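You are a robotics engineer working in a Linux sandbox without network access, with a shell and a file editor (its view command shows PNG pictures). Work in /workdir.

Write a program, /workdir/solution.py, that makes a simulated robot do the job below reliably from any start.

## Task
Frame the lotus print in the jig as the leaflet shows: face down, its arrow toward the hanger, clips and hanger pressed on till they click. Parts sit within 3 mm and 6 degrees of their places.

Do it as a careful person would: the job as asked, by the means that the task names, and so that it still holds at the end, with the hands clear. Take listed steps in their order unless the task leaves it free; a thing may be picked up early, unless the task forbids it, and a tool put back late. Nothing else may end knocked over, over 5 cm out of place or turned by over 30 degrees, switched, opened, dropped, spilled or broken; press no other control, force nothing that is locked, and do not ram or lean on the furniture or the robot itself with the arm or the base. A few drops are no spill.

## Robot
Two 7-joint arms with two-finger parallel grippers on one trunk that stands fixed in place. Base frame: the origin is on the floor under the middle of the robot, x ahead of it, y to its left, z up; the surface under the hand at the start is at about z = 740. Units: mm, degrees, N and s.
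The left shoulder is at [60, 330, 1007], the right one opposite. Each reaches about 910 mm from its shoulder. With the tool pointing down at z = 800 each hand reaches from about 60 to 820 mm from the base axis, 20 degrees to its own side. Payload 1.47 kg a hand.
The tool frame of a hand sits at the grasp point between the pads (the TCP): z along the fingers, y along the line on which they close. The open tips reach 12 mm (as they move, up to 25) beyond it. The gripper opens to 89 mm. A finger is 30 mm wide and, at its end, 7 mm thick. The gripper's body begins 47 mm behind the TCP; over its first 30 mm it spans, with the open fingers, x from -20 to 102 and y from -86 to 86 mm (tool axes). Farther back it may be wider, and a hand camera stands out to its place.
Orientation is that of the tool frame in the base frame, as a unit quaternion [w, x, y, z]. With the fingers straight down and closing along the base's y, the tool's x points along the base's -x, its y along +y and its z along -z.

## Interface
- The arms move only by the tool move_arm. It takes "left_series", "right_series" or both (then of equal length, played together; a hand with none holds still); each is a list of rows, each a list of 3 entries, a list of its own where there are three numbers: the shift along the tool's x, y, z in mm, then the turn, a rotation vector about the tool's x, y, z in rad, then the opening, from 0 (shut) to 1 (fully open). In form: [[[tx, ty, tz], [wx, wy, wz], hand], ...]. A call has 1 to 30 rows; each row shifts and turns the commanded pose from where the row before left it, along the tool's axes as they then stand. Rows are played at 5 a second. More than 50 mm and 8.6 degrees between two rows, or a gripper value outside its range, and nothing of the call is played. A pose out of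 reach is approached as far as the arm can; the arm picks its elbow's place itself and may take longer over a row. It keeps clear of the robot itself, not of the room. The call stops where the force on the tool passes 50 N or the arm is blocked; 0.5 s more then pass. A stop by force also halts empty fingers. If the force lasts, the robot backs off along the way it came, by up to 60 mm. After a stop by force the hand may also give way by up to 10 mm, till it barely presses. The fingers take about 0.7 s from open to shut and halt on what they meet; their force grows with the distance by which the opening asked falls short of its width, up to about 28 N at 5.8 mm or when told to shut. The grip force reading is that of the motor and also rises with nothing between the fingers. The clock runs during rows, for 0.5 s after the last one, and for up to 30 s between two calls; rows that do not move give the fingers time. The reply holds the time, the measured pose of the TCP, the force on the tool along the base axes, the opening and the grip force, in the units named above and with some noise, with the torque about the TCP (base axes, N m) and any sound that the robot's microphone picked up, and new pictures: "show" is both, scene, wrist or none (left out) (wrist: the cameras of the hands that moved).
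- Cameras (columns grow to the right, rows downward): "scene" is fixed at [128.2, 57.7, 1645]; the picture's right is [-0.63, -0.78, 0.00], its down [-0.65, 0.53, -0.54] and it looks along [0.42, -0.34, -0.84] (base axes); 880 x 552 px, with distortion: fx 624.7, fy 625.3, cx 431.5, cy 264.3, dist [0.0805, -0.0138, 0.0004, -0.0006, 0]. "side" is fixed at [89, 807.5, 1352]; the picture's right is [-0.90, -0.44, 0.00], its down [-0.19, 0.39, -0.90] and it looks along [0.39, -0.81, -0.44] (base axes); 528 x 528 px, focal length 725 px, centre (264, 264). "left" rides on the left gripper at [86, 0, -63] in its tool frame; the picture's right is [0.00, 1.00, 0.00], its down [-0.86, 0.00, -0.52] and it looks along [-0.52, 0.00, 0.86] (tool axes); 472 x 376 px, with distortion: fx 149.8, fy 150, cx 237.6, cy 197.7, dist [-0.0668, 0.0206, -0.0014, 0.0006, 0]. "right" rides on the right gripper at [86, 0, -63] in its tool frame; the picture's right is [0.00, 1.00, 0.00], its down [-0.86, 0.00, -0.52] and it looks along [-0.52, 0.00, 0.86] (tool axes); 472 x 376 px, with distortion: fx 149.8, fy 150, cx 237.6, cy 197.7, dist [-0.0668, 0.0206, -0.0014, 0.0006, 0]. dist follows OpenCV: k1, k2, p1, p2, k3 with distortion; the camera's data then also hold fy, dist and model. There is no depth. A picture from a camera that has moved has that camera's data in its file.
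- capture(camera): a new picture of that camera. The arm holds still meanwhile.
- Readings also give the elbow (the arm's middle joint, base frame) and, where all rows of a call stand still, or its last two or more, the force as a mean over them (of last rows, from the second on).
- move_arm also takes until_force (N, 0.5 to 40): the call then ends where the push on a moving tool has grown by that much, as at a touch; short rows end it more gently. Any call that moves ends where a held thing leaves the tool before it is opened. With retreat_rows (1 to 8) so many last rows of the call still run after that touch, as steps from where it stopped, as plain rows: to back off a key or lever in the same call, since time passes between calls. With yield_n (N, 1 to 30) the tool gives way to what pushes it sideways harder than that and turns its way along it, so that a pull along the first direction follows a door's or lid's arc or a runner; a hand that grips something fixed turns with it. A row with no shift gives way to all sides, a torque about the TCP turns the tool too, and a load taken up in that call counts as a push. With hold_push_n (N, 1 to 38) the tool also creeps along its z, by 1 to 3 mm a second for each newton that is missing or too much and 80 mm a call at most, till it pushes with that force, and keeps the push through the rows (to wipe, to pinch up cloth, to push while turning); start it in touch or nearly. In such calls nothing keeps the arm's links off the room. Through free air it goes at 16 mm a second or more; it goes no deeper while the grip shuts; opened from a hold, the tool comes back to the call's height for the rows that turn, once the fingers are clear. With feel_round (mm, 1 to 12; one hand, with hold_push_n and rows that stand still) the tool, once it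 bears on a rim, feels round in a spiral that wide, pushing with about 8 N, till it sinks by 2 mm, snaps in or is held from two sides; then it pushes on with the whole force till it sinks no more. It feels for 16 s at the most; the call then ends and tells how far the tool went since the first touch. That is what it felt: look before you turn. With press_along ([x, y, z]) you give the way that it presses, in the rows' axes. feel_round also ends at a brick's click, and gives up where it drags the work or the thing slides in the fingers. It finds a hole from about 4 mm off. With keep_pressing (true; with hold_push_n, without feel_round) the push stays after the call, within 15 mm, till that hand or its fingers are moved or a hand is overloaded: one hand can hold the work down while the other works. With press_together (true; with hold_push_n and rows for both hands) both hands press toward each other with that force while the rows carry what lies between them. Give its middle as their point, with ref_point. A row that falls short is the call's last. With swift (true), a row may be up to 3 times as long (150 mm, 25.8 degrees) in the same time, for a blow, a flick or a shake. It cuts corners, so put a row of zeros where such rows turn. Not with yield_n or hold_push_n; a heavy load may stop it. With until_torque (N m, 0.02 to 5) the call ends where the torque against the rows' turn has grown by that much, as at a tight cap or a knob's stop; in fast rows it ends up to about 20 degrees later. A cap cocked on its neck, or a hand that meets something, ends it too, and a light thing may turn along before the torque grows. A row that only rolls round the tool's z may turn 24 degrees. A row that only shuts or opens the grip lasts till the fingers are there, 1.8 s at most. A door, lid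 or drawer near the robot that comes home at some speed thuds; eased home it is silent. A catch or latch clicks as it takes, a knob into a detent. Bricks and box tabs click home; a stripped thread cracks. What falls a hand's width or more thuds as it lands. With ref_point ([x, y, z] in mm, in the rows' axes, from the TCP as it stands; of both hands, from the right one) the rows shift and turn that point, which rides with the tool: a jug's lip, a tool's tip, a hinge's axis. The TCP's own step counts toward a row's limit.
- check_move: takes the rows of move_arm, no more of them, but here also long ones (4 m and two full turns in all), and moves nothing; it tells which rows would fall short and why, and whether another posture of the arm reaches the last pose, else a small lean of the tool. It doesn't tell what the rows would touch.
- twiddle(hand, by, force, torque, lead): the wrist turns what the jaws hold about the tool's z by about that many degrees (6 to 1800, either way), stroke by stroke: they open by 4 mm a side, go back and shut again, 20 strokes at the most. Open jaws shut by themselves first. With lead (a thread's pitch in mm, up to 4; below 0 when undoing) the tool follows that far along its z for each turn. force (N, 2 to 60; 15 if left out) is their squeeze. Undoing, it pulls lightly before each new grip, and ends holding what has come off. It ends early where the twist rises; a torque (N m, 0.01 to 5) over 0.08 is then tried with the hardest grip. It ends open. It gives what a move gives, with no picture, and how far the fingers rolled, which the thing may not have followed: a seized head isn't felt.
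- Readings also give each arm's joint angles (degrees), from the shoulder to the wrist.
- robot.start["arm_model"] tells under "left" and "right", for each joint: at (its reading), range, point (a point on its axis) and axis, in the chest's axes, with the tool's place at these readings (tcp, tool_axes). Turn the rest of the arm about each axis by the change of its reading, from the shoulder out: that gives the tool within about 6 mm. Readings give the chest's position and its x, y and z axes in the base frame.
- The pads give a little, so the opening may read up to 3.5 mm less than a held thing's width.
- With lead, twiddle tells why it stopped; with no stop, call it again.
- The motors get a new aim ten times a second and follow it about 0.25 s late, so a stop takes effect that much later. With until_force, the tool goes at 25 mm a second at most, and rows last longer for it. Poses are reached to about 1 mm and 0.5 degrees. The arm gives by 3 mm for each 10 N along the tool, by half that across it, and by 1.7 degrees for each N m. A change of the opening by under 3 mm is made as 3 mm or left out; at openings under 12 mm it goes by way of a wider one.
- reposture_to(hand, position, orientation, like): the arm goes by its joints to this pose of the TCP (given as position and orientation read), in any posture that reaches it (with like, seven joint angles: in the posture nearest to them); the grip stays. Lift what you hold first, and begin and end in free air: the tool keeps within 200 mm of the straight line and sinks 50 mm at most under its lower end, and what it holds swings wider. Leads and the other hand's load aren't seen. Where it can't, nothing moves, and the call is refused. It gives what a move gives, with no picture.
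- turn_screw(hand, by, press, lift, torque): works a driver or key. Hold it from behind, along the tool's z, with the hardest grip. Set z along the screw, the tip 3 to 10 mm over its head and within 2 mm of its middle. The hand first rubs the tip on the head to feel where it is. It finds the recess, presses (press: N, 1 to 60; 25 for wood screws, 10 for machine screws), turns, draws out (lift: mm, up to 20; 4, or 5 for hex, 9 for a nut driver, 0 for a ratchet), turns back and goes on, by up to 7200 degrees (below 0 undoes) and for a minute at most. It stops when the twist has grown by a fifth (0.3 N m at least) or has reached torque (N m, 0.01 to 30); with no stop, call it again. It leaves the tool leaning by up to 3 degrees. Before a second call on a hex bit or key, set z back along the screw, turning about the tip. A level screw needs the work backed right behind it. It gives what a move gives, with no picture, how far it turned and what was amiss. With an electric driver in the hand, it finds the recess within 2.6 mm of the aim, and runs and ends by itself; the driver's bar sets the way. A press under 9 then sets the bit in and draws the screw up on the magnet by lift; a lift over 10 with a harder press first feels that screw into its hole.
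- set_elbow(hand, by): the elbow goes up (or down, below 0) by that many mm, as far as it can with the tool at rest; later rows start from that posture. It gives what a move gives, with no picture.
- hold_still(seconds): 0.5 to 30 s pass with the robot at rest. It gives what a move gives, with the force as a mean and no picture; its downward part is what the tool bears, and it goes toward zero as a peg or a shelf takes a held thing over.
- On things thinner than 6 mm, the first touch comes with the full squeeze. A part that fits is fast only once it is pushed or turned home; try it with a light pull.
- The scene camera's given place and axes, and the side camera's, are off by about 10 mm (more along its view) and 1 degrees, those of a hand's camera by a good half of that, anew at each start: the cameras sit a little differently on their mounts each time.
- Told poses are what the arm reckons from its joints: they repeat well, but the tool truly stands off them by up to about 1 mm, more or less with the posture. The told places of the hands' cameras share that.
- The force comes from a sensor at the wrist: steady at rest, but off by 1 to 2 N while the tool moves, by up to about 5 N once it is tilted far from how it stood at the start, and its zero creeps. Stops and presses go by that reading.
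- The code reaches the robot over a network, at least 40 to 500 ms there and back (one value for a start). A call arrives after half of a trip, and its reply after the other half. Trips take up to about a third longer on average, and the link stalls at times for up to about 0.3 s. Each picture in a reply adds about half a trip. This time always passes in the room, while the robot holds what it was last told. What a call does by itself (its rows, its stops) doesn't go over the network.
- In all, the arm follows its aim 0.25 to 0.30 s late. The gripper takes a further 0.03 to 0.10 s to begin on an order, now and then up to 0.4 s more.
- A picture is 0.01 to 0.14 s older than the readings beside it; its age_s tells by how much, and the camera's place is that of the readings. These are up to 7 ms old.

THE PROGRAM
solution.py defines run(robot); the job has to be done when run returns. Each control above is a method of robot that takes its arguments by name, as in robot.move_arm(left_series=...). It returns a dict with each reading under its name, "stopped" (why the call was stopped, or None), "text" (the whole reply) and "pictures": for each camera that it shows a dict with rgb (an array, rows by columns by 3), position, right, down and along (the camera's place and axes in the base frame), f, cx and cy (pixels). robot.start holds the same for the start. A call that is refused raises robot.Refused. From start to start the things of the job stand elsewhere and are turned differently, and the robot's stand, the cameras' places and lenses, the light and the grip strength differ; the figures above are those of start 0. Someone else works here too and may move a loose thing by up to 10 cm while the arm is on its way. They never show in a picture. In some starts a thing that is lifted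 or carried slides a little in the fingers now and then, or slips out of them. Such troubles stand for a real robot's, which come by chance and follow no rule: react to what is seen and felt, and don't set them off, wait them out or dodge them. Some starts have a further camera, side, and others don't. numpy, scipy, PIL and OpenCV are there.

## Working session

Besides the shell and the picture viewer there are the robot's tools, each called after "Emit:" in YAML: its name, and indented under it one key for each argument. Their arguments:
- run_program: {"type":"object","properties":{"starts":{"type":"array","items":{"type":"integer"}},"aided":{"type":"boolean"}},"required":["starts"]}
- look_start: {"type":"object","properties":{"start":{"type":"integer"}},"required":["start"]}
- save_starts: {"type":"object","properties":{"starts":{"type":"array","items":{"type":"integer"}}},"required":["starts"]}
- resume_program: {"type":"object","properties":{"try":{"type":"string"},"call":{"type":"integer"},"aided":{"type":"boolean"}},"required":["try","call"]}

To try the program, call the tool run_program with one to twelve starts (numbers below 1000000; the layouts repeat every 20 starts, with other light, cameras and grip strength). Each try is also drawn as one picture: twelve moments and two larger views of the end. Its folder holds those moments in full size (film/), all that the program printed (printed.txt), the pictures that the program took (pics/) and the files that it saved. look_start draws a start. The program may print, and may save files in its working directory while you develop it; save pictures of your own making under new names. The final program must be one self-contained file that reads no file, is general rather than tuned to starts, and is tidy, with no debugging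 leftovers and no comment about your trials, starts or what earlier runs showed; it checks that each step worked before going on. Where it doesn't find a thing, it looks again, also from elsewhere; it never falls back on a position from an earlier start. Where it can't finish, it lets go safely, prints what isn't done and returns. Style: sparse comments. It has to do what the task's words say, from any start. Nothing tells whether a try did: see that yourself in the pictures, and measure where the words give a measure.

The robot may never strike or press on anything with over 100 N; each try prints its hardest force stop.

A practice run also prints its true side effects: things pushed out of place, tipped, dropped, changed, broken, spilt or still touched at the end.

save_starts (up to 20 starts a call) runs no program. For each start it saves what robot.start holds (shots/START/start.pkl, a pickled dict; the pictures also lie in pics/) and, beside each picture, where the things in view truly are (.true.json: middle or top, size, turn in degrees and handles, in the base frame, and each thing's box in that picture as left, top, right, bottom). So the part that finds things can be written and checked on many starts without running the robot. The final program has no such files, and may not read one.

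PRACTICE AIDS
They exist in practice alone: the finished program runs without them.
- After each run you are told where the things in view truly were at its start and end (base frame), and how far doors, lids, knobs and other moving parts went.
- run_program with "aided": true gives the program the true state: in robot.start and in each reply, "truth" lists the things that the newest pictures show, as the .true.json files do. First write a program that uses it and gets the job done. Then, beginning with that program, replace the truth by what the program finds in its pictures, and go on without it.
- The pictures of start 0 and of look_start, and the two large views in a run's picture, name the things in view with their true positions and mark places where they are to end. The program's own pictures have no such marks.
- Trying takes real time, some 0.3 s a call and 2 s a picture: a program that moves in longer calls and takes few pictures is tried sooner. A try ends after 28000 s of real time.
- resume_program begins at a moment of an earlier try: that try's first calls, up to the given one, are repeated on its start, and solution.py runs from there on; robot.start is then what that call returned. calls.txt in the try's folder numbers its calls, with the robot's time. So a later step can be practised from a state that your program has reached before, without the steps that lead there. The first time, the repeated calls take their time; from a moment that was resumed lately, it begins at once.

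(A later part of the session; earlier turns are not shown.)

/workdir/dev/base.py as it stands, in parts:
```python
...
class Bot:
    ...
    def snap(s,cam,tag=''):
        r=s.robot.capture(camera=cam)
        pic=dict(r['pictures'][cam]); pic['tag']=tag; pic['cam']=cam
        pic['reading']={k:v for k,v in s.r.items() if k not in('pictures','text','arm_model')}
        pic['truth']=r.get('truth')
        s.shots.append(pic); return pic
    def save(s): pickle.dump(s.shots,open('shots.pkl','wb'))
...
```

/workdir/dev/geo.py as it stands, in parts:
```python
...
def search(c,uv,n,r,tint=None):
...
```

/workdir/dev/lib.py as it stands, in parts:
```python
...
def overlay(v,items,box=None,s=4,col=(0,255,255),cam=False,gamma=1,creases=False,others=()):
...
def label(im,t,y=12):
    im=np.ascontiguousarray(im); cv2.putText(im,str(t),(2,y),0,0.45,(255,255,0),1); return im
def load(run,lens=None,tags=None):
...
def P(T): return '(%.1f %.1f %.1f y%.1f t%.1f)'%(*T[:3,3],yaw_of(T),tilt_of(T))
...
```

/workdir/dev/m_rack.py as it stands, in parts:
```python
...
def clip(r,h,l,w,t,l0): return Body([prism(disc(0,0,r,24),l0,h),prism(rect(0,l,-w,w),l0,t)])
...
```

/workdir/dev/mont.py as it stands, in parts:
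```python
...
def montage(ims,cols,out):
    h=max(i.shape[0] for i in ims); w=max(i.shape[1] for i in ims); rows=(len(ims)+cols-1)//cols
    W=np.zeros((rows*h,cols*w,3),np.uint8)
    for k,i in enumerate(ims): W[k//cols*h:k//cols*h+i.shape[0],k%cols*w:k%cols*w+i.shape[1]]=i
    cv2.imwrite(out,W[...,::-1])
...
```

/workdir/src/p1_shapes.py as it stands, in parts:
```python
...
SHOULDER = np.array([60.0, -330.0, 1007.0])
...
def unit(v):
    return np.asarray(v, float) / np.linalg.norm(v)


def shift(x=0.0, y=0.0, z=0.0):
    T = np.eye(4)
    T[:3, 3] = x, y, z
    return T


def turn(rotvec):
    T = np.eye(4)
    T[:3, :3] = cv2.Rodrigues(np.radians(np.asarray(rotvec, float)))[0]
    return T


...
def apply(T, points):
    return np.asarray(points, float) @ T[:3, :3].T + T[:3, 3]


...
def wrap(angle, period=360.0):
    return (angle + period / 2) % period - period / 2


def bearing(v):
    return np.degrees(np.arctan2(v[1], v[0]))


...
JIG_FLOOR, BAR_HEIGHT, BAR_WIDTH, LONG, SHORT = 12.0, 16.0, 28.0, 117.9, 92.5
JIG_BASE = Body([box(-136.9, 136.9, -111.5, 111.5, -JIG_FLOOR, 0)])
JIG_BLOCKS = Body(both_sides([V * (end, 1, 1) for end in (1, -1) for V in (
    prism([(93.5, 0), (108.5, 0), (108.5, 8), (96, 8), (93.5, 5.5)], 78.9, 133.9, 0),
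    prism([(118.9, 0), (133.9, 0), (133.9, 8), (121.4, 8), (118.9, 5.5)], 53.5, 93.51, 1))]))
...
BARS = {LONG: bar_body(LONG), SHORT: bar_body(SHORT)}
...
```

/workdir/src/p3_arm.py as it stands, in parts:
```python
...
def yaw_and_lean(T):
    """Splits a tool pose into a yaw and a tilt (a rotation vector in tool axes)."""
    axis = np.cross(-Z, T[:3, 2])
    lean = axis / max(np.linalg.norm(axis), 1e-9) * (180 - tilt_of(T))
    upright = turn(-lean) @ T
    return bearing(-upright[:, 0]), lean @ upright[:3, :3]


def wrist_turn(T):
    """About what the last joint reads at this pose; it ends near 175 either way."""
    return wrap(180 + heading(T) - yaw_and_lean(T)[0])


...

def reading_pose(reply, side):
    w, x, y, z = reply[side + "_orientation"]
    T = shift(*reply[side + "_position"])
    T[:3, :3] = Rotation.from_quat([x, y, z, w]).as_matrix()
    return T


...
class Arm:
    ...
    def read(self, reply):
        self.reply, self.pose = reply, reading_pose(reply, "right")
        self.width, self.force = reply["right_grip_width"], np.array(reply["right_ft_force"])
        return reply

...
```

```bash
cd /workdir/dev && cat > t20.py <<'E'
exec(open('lib.py').read())
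vs=load('009_start4')
ims=[]
for n in (21,31):
    v=vs[n]; st=v.state
    items=[(JIG_BASE,st['jig']),(JIG_BLOCKS,st['jig'])]+[(BARS[LONG if k=='long bar' else SHORT],st['jig']@s) for k,s in st['seated'].values()]
    items+=[(BARS[LONG if k=='long bar' else SHORT],T) for k,T,_ in st['loose'] if 'bar' in k]
    ims.append(label(overlay(v,items,(60,60,410,300),2),n))
for n in (33,34):
    v=vs[n]; st=v.state
    items=[(JIG_BASE,st['jig']),(JIG_BLOCKS,st['jig'])]+[(BARS[LONG if k=='long bar' else SHORT],st['jig']@s) for k,s in st['seated'].values()]
    ims.append(label(overlay(v,items,(150,120,325,240),4),n))
montage(ims,2,'/workdir/v/a.png')
E
cat mont.py; python3 t20.py; cd ..; python3 - <<'E'
import glob,re,numpy as np
rows=[]
for f in glob.glob('runs/00[789]*/moves.txt'):
    for l in open(f):
        m=re.search(r"t [\d.]+ \[(.*?)\].*J \[(.*?)\] E \[(.*?)\]",l)
        if m: rows.append([float(x) for x in (m[1].replace(',',' ')+' '+m[2]+' '+m[3]).split()])
R=np.array(rows); print(R.shape); np.set_printoptions(suppress=True,linewidth=200)
print(R[np.argsort(R[:,8])[5:25]].round())
import pickle; s=pickle.load(open('shots/0/start.pkl','rb')); print(s['arm_model']['right'])
E
```

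```text
import sys,pickle,numpy as np,cv2
def montage(ims,cols,out):
    h=max(i.shape[0] for i in ims); w=max(i.shape[1] for i in ims); rows=(len(ims)+cols-1)//cols
    W=np.zeros((rows*h,cols*w,3),np.uint8)
    for k,i in enumerate(ims): W[k//cols*h:k//cols*h+i.shape[0],k%cols*w:k%cols*w+i.shape[1]]=i
    cv2.imwrite(out,W[...,::-1])
def crop(rgb,box,s,flip=True):
    x0,y0,x1,y1=box; a=rgb[y0:y1,x0:x1]
    a=cv2.resize(a,None,fx=s,fy=s,interpolation=cv2.INTER_CUBIC)
    return np.ascontiguousarray(a[::-1,::-1]) if flip else a
def ortho(c,x0,x1,y0,y1,z,s,grid=10):
    xs=np.arange(x1,x0,-1/s); ys=np.arange(y1,y0,-1/s)
    P=np.stack(np.broadcast_arrays(xs[:,None],ys[None],np.array(z,float)),-1); uv=c.project(P).astype(np.float32)
    im=cv2.remap(c.rgb,uv[...,0],uv[...,1],cv2.INTER_CUBIC)
    if grid:
        for x in np.arange(np.ceil(x0/grid)*grid,x1,grid):
            for y in np.arange(np.ceil(y0/grid)*grid,y1,grid):
                cv2.circle(im,(int(round((y1-y)*s)),int(round((x1-x)*s))),1,(255,255,0),-1)
            cv2.putText(im,'%d'%x,(0,int((x1-x)*s)+4),0,0.35,(255,0,255),1)
        for y in np.arange(np.ceil(y0/grid/2)*grid*2,y1,grid*2): cv2.putText(im,'%d'%y,(int((y1-y)*s)-12,10),0,0.35,(255,0,255),1)
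    return im
(519, 13)
[[ 449. -224.  951. -150.   -6.  167.  111.  176.  -51. -163.  137. -298. 1293.]
 [ 484. -185.  898.  -18.   -9.   38.  142.    0.   31.   20.   65. -297. 1303.]
 [ 531. -239.  899.  -20.   -2.   31.  136.   -3.   31.   14.  102. -316. 1301.]
 [ 484. -185.  898.  -18.   -9.   38.  142.    0.   31.   20.   65. -297. 1303.]
 [ 534. -238.  898.  -23.   -1.   35.  135.   -4.   31.   15.  106. -317. 1301.]
 [ 481. -185.  899.  -12.   -9.   32.  142.   -1.   31.   22.   64. -302. 1303.]
 [ 534. -238.  898.  -23.   -1.   35.  135.   -4.   31.   16.  106. -317. 1301.]
 [ 481. -185.  899.  -12.   -9.   32.  142.   -1.   31.   22.   64. -302. 1303.]
 [ 536. -184.  898.  -20.    2.   38.  131.  -11.   33.   27.  122. -318. 1298.]
 [ 540. -187.  898.  -17.    3.   35.  131.  -11.   33.   26.  125. -318. 1297.]
 [ 499. -172.  787. -111.  -25.  132.  128.   28.   38. -120.  153. -200. 1258.]
 [ 515. -324.  906. -130.    7.  131.  136.   -8.   39.    7.   90. -356. 1302.]
 [ 514. -403.  906. -131.    7.  122.  135.   -7.   39.   -5.   88. -366. 1301.]
 [ 500. -172.  785. -112.  -26.  131.  127.   30.   39. -122.  155. -196. 1255.]
 [ 499. -173.  786. -111.  -25.  131.  128.   29.   39. -121.  153. -198. 1257.]
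 [ 500. -174.  784. -113.  -25.  132.  128.   30.   39. -122.  157. -200. 1257.]
 [ 500. -174.  784. -113.  -25.  132.  128.   30.   39. -122.  157. -200. 1257.]
 [ 499. -172.  787. -110.  -26.  130.  128.   29.   39. -120.  152. -194. 1256.]
 [ 514. -325.  906. -132.    7.  132.  136.   -8.   39.    6.   88. -357. 1302.]
 [ 515. -404.  907. -132.    7.  123.  135.   -7.   39.   -5.   88. -365. 1301.]]
{'at': [-70.25, -18.27, 40.95, 111.74, 11.98, 82.36, 147.6], 'range': [[-175.0, 175.0], [-116.0, 118.0], [-175.0, 175.0], [-3.0, 181.0], [-175.0, 175.0], [-95.0, 178.0], [-175.0, 175.0]], 'point': [[60.0, -330.0, 0.0], [60.0, -330.0, 0.0], [29.0, -243.6, 278.2], [74.1, -267.4, 290.7], [377.9, -440.9, 320.7], [377.9, -440.9, 320.7], [442.2, -481.6, 223.7]], 'axis': [[0.0, 0.0, 1.0], [0.9412, 0.3379, 0.0], [-0.1059, 0.295, 0.9496], [0.5006, 0.841, -0.2054], [0.8373, -0.5306, -0.1319], [0.5353, 0.8447, 0.0004], [0.0012, -0.0003, -1.0]], 'slides': [False, False, False, False, False, False, False], 'tcp': [442.4, -481.7, 73.9], 'tool_axes': [[-1.0, -0.0007, -0.0012], [-0.0007, 1.0, -0.0003], [0.0012, -0.0003, -1.0]]}
```

View /workdir/v/a.png

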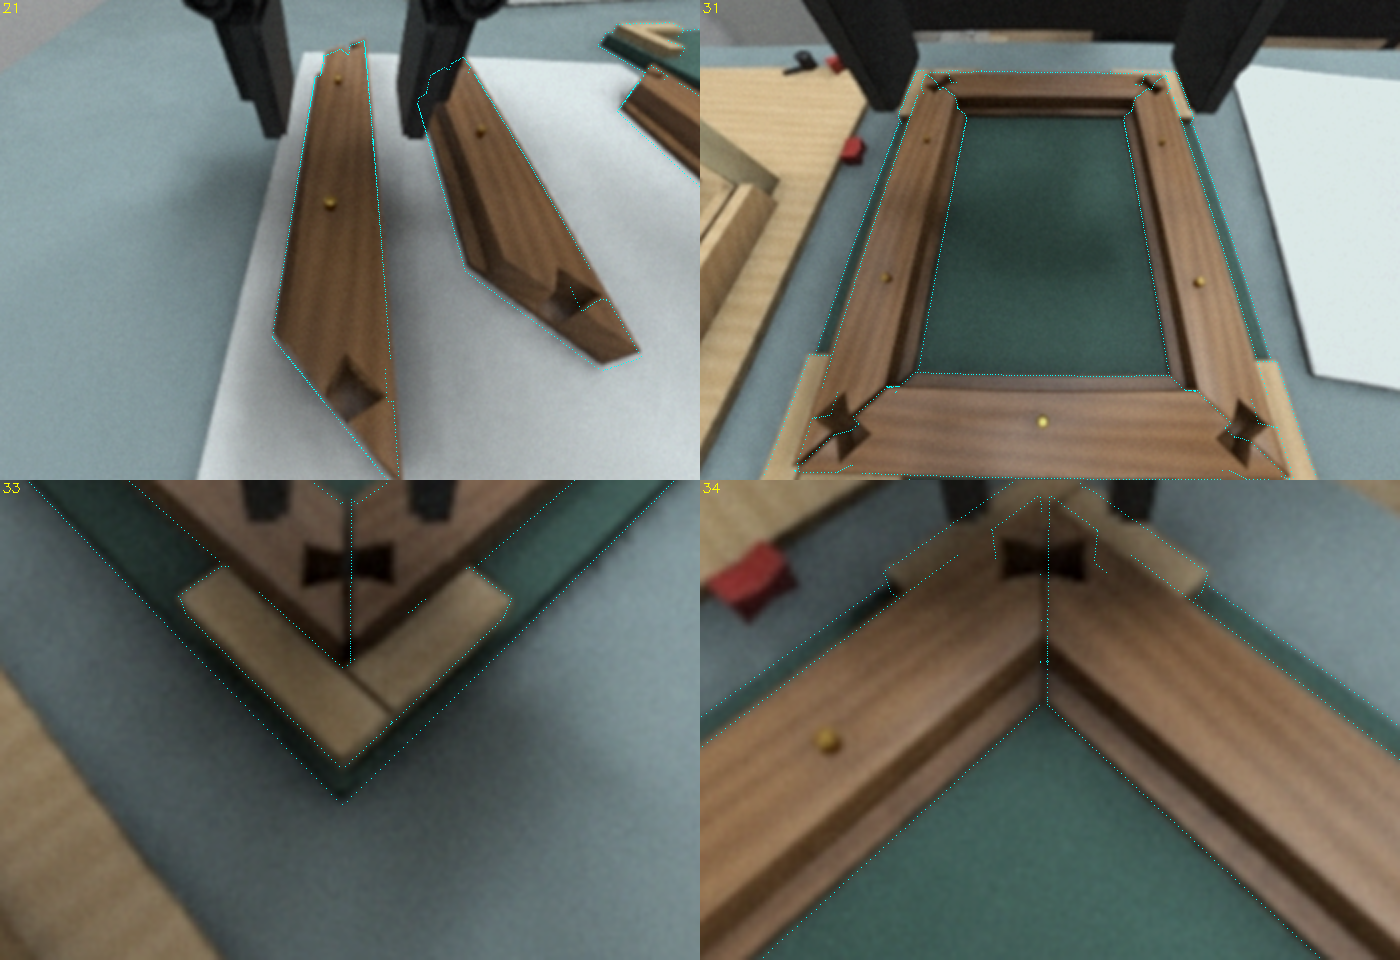

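```bash
cd /workdir/dev && cat > kin.py <<'E'
exec(open('/workdir/dev/lib.py').read())
from scipy.optimize import least_squares
M=pickle.load(open('/workdir/shots/0/start.pkl','rb'))['arm_model']['right']
def fk(q):
    T=np.eye(4)
    for p,a,d in zip(M['point'],M['axis'],np.array(q)-M['at']): T=T@shift(*p)@turn(unit(a)*d)@shift(*-np.array(p))
    E=shift(*M['tcp']); E[:3,:3]=np.array(M['tool_axes']).T
    return shift(z=1007)@T@E
if __name__=='__main__':
    print(P(fk([-107,-43,112,118,50,56,-142])))
    # planar posture: J1=0,J3=0,J5=0
    rows=[]
    for j2 in range(-60,90,3):
      for j4 in range(0,181,3):
        for j6 in range(-30,120,4):
            T=fk([0,j2,0,j4,0,j6,180]); lean=np.degrees(np.arctan2(T[0,2],-T[2,2]))
            if 770<T[2,3]<1100 and 230<T[0,3]-60<750 and abs(lean)<60: rows.append((T[0,3]-60,T[2,3],lean,j6,j2,j4,np.linalg.norm(apply(T,-330*Z)-SHOULDER),*(apply(T,-330*Z)-SHOULDER)[[0,2]]))
    R=np.array(rows); np.save('planar.npy',R)
    for z in (785,900):
      for r in (260,300,350,400,500,600,700):
        print(z,r,[ (l,int(R[k,3])) for l in (-30,-15,0,15,30) for k in [np.argmin(abs(R[:,0]-r)/8+abs(R[:,1]-z)/12+abs(R[:,2]-l))]])
    S=R[(R[:,3]<45)&(R[:,3]>-10)]
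    for cols in ([0,1,2],[2,7,8]):
        A=np.c_[S[:,cols],np.ones(len(S))]; c=np.linalg.lstsq(A,S[:,3],rcond=None)[0]; print(c.round(4).tolist(),np.std(A@c-S[:,3]))
E
python3 kin.py
```

```text
(545.5 -231.3 806.1 y119.7 t179.3)
785 260 [(-30, 58), (-15, 42), (0, 30), (15, 6), (30, -30)]
785 300 [(-30, 62), (-15, 46), (0, 30), (15, 6), (30, -30)]
785 350 [(-30, 66), (-15, 50), (0, 30), (15, 6), (30, -30)]
785 400 [(-30, 70), (-15, 50), (0, 30), (15, 6), (30, -18)]
785 500 [(-30, 86), (-15, 62), (0, 34), (15, 18), (30, -10)]
785 600 [(-30, 110), (-15, 70), (0, 50), (15, 22), (30, -2)]
785 700 [(-30, 110), (-15, 98), (0, 66), (15, 38), (30, 6)]
900 260 [(-30, 82), (-15, 70), (0, 58), (15, 42), (30, 30)]
900 300 [(-30, 78), (-15, 66), (0, 54), (15, 42), (30, 30)]
900 350 [(-30, 86), (-15, 66), (0, 50), (15, 30), (30, 18)]
900 400 [(-30, 86), (-15, 70), (0, 50), (15, 30), (30, 6)]
900 500 [(-30, 94), (-15, 74), (0, 54), (15, 30), (30, 6)]
900 600 [(-30, 114), (-15, 90), (0, 62), (15, 34), (30, 14)]
900 700 [(-30, 114), (-15, 102), (0, 78), (15, 46), (30, 22)]
[0.0183, 0.1607, -1.4188, -98.7248] 6.030719344976693
[-0.932, 0.016, 0.1619, 7.5352] 5.861878020331639
```

```bash
cd /workdir && python3 - <<'E'
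p='src/p3_arm.py'; s=open(p).read()
a=s.index('def wrist_turn(T):'); b=s.index('def reading_pose')
s=s[:a]+'''def forearm(T):
    """About how the forearm points, in tool axes, with the elbow up."""
    wrist = apply(T, -330 * Z) - SHOULDER
    slope = np.radians(np.clip(8 + 0.016 * np.hypot(*wrist[:2]) + 0.165 * wrist[2], 10, 100))
    return (np.sin(slope) * unit(wrist * (1, 1, 0)) - np.cos(slope) * Z) @ T[:3, :3]


def wrist_turn(T):
    """About what the last joint reads at this pose; it ends near 175 either way."""
    return -bearing(forearm(T))


def strain(T):
    """0 for a pose that is easy for the arm, 1 at the end of its reach or where its wrist is wound up or straight."""
    wrist, bend = apply(T, -330 * Z) - SHOULDER, np.degrees(np.arccos(forearm(T)[2]))
    return max(0, (abs(wrist_turn(T)) - 130) / 32, (np.linalg.norm(wrist) - 660) / 65, (330 - np.hypot(*wrist[:2])) / 100, (26 - bend) / 14)


'''+s[b:]
open(p,'w').write(s)
E
cd dev && cat > t21.py <<'E'
exec(open('kin.py').read().split("if __name__")[0])
import re
out=[]
for f in glob.glob('../runs/00[79]*/moves.txt'):
    for l in open(f):
        m=re.search(r"t [\d.]+ \[(.*?)\].*J \[(.*?)\] E \[(.*?)\]",l)
        if not m: continue
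        q=np.array(m[2].split(),float); E=np.array(m[3].split(),float); T=fk(q)
        w=unit(apply(T,-330*Z)-SHOULDER); e=E-SHOULDER; e=unit(e-e@w*w); sw=np.degrees(np.arcsin(e@unit(np.cross(Z,w))))
        out.append((sw,q[5],np.degrees(np.arccos(forearm(T)[2])),q[6],wrap(q[6]-wrist_turn(T)),np.linalg.norm(yaw_and_lean(T)[1])))
R=np.array(out)
for lo,hi in((-90,-10),(-10,10),(10,25),(25,40),(40,60),(60,91)):
  for l0,l1 in (0,20),(20,90):
    S=R[(R[:,0]>=lo)&(R[:,0]<hi)&(R[:,5]>=l0)&(R[:,5]<l1)]
    if len(S): print(lo,hi,l0,len(S),'J6err',np.percentile(S[:,1]-S[:,2],[5,50,95]),'J7err',np.percentile(S[:,4],[5,50,95]))
E
python3 t21.py
```

```text
-90 -10 0 21 J6err [ 1.5   4.26 10.95] J7err [ 2.98 19.73 38.62]
-90 -10 20 3 J6err [4.85 6.16 6.66] J7err [-6.51 -6.42 -5.97]
-10 10 0 29 J6err [-108.27   -2.13    1.94] J7err [ -8.56   2.25 176.62]
-10 10 20 5 J6err [-7.32 -5.91 -5.02] J7err [-16.56 -13.57 -13.17]
10 25 0 51 J6err [1.1  2.77 6.53] J7err [-20.98 -13.49  -5.85]
10 25 20 36 J6err [-121.96   -8.98   -7.5 ] J7err [-25.21 -21.91 145.32]
25 40 0 44 J6err [ 5.78 10.35 19.1 ] J7err [-31.05 -24.27 -17.94]
25 40 20 8 J6err [-9.83 -7.62 -6.34] J7err [-32.4  -30.6  -27.08]
40 60 0 121 J6err [13.22 21.89 28.64] J7err [-42.5  -32.84 -15.56]
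40 60 20 2 J6err [19.   19.73 20.45] J7err [-49.9  -47.28 -44.67]
60 91 0 52 J6err [22.8  34.79 38.24] J7err [-46.51 -36.05 -21.88]
60 91 20 56 J6err [-4.8   1.58 37.34] J7err [-96.69 -90.49 -22.39]
```

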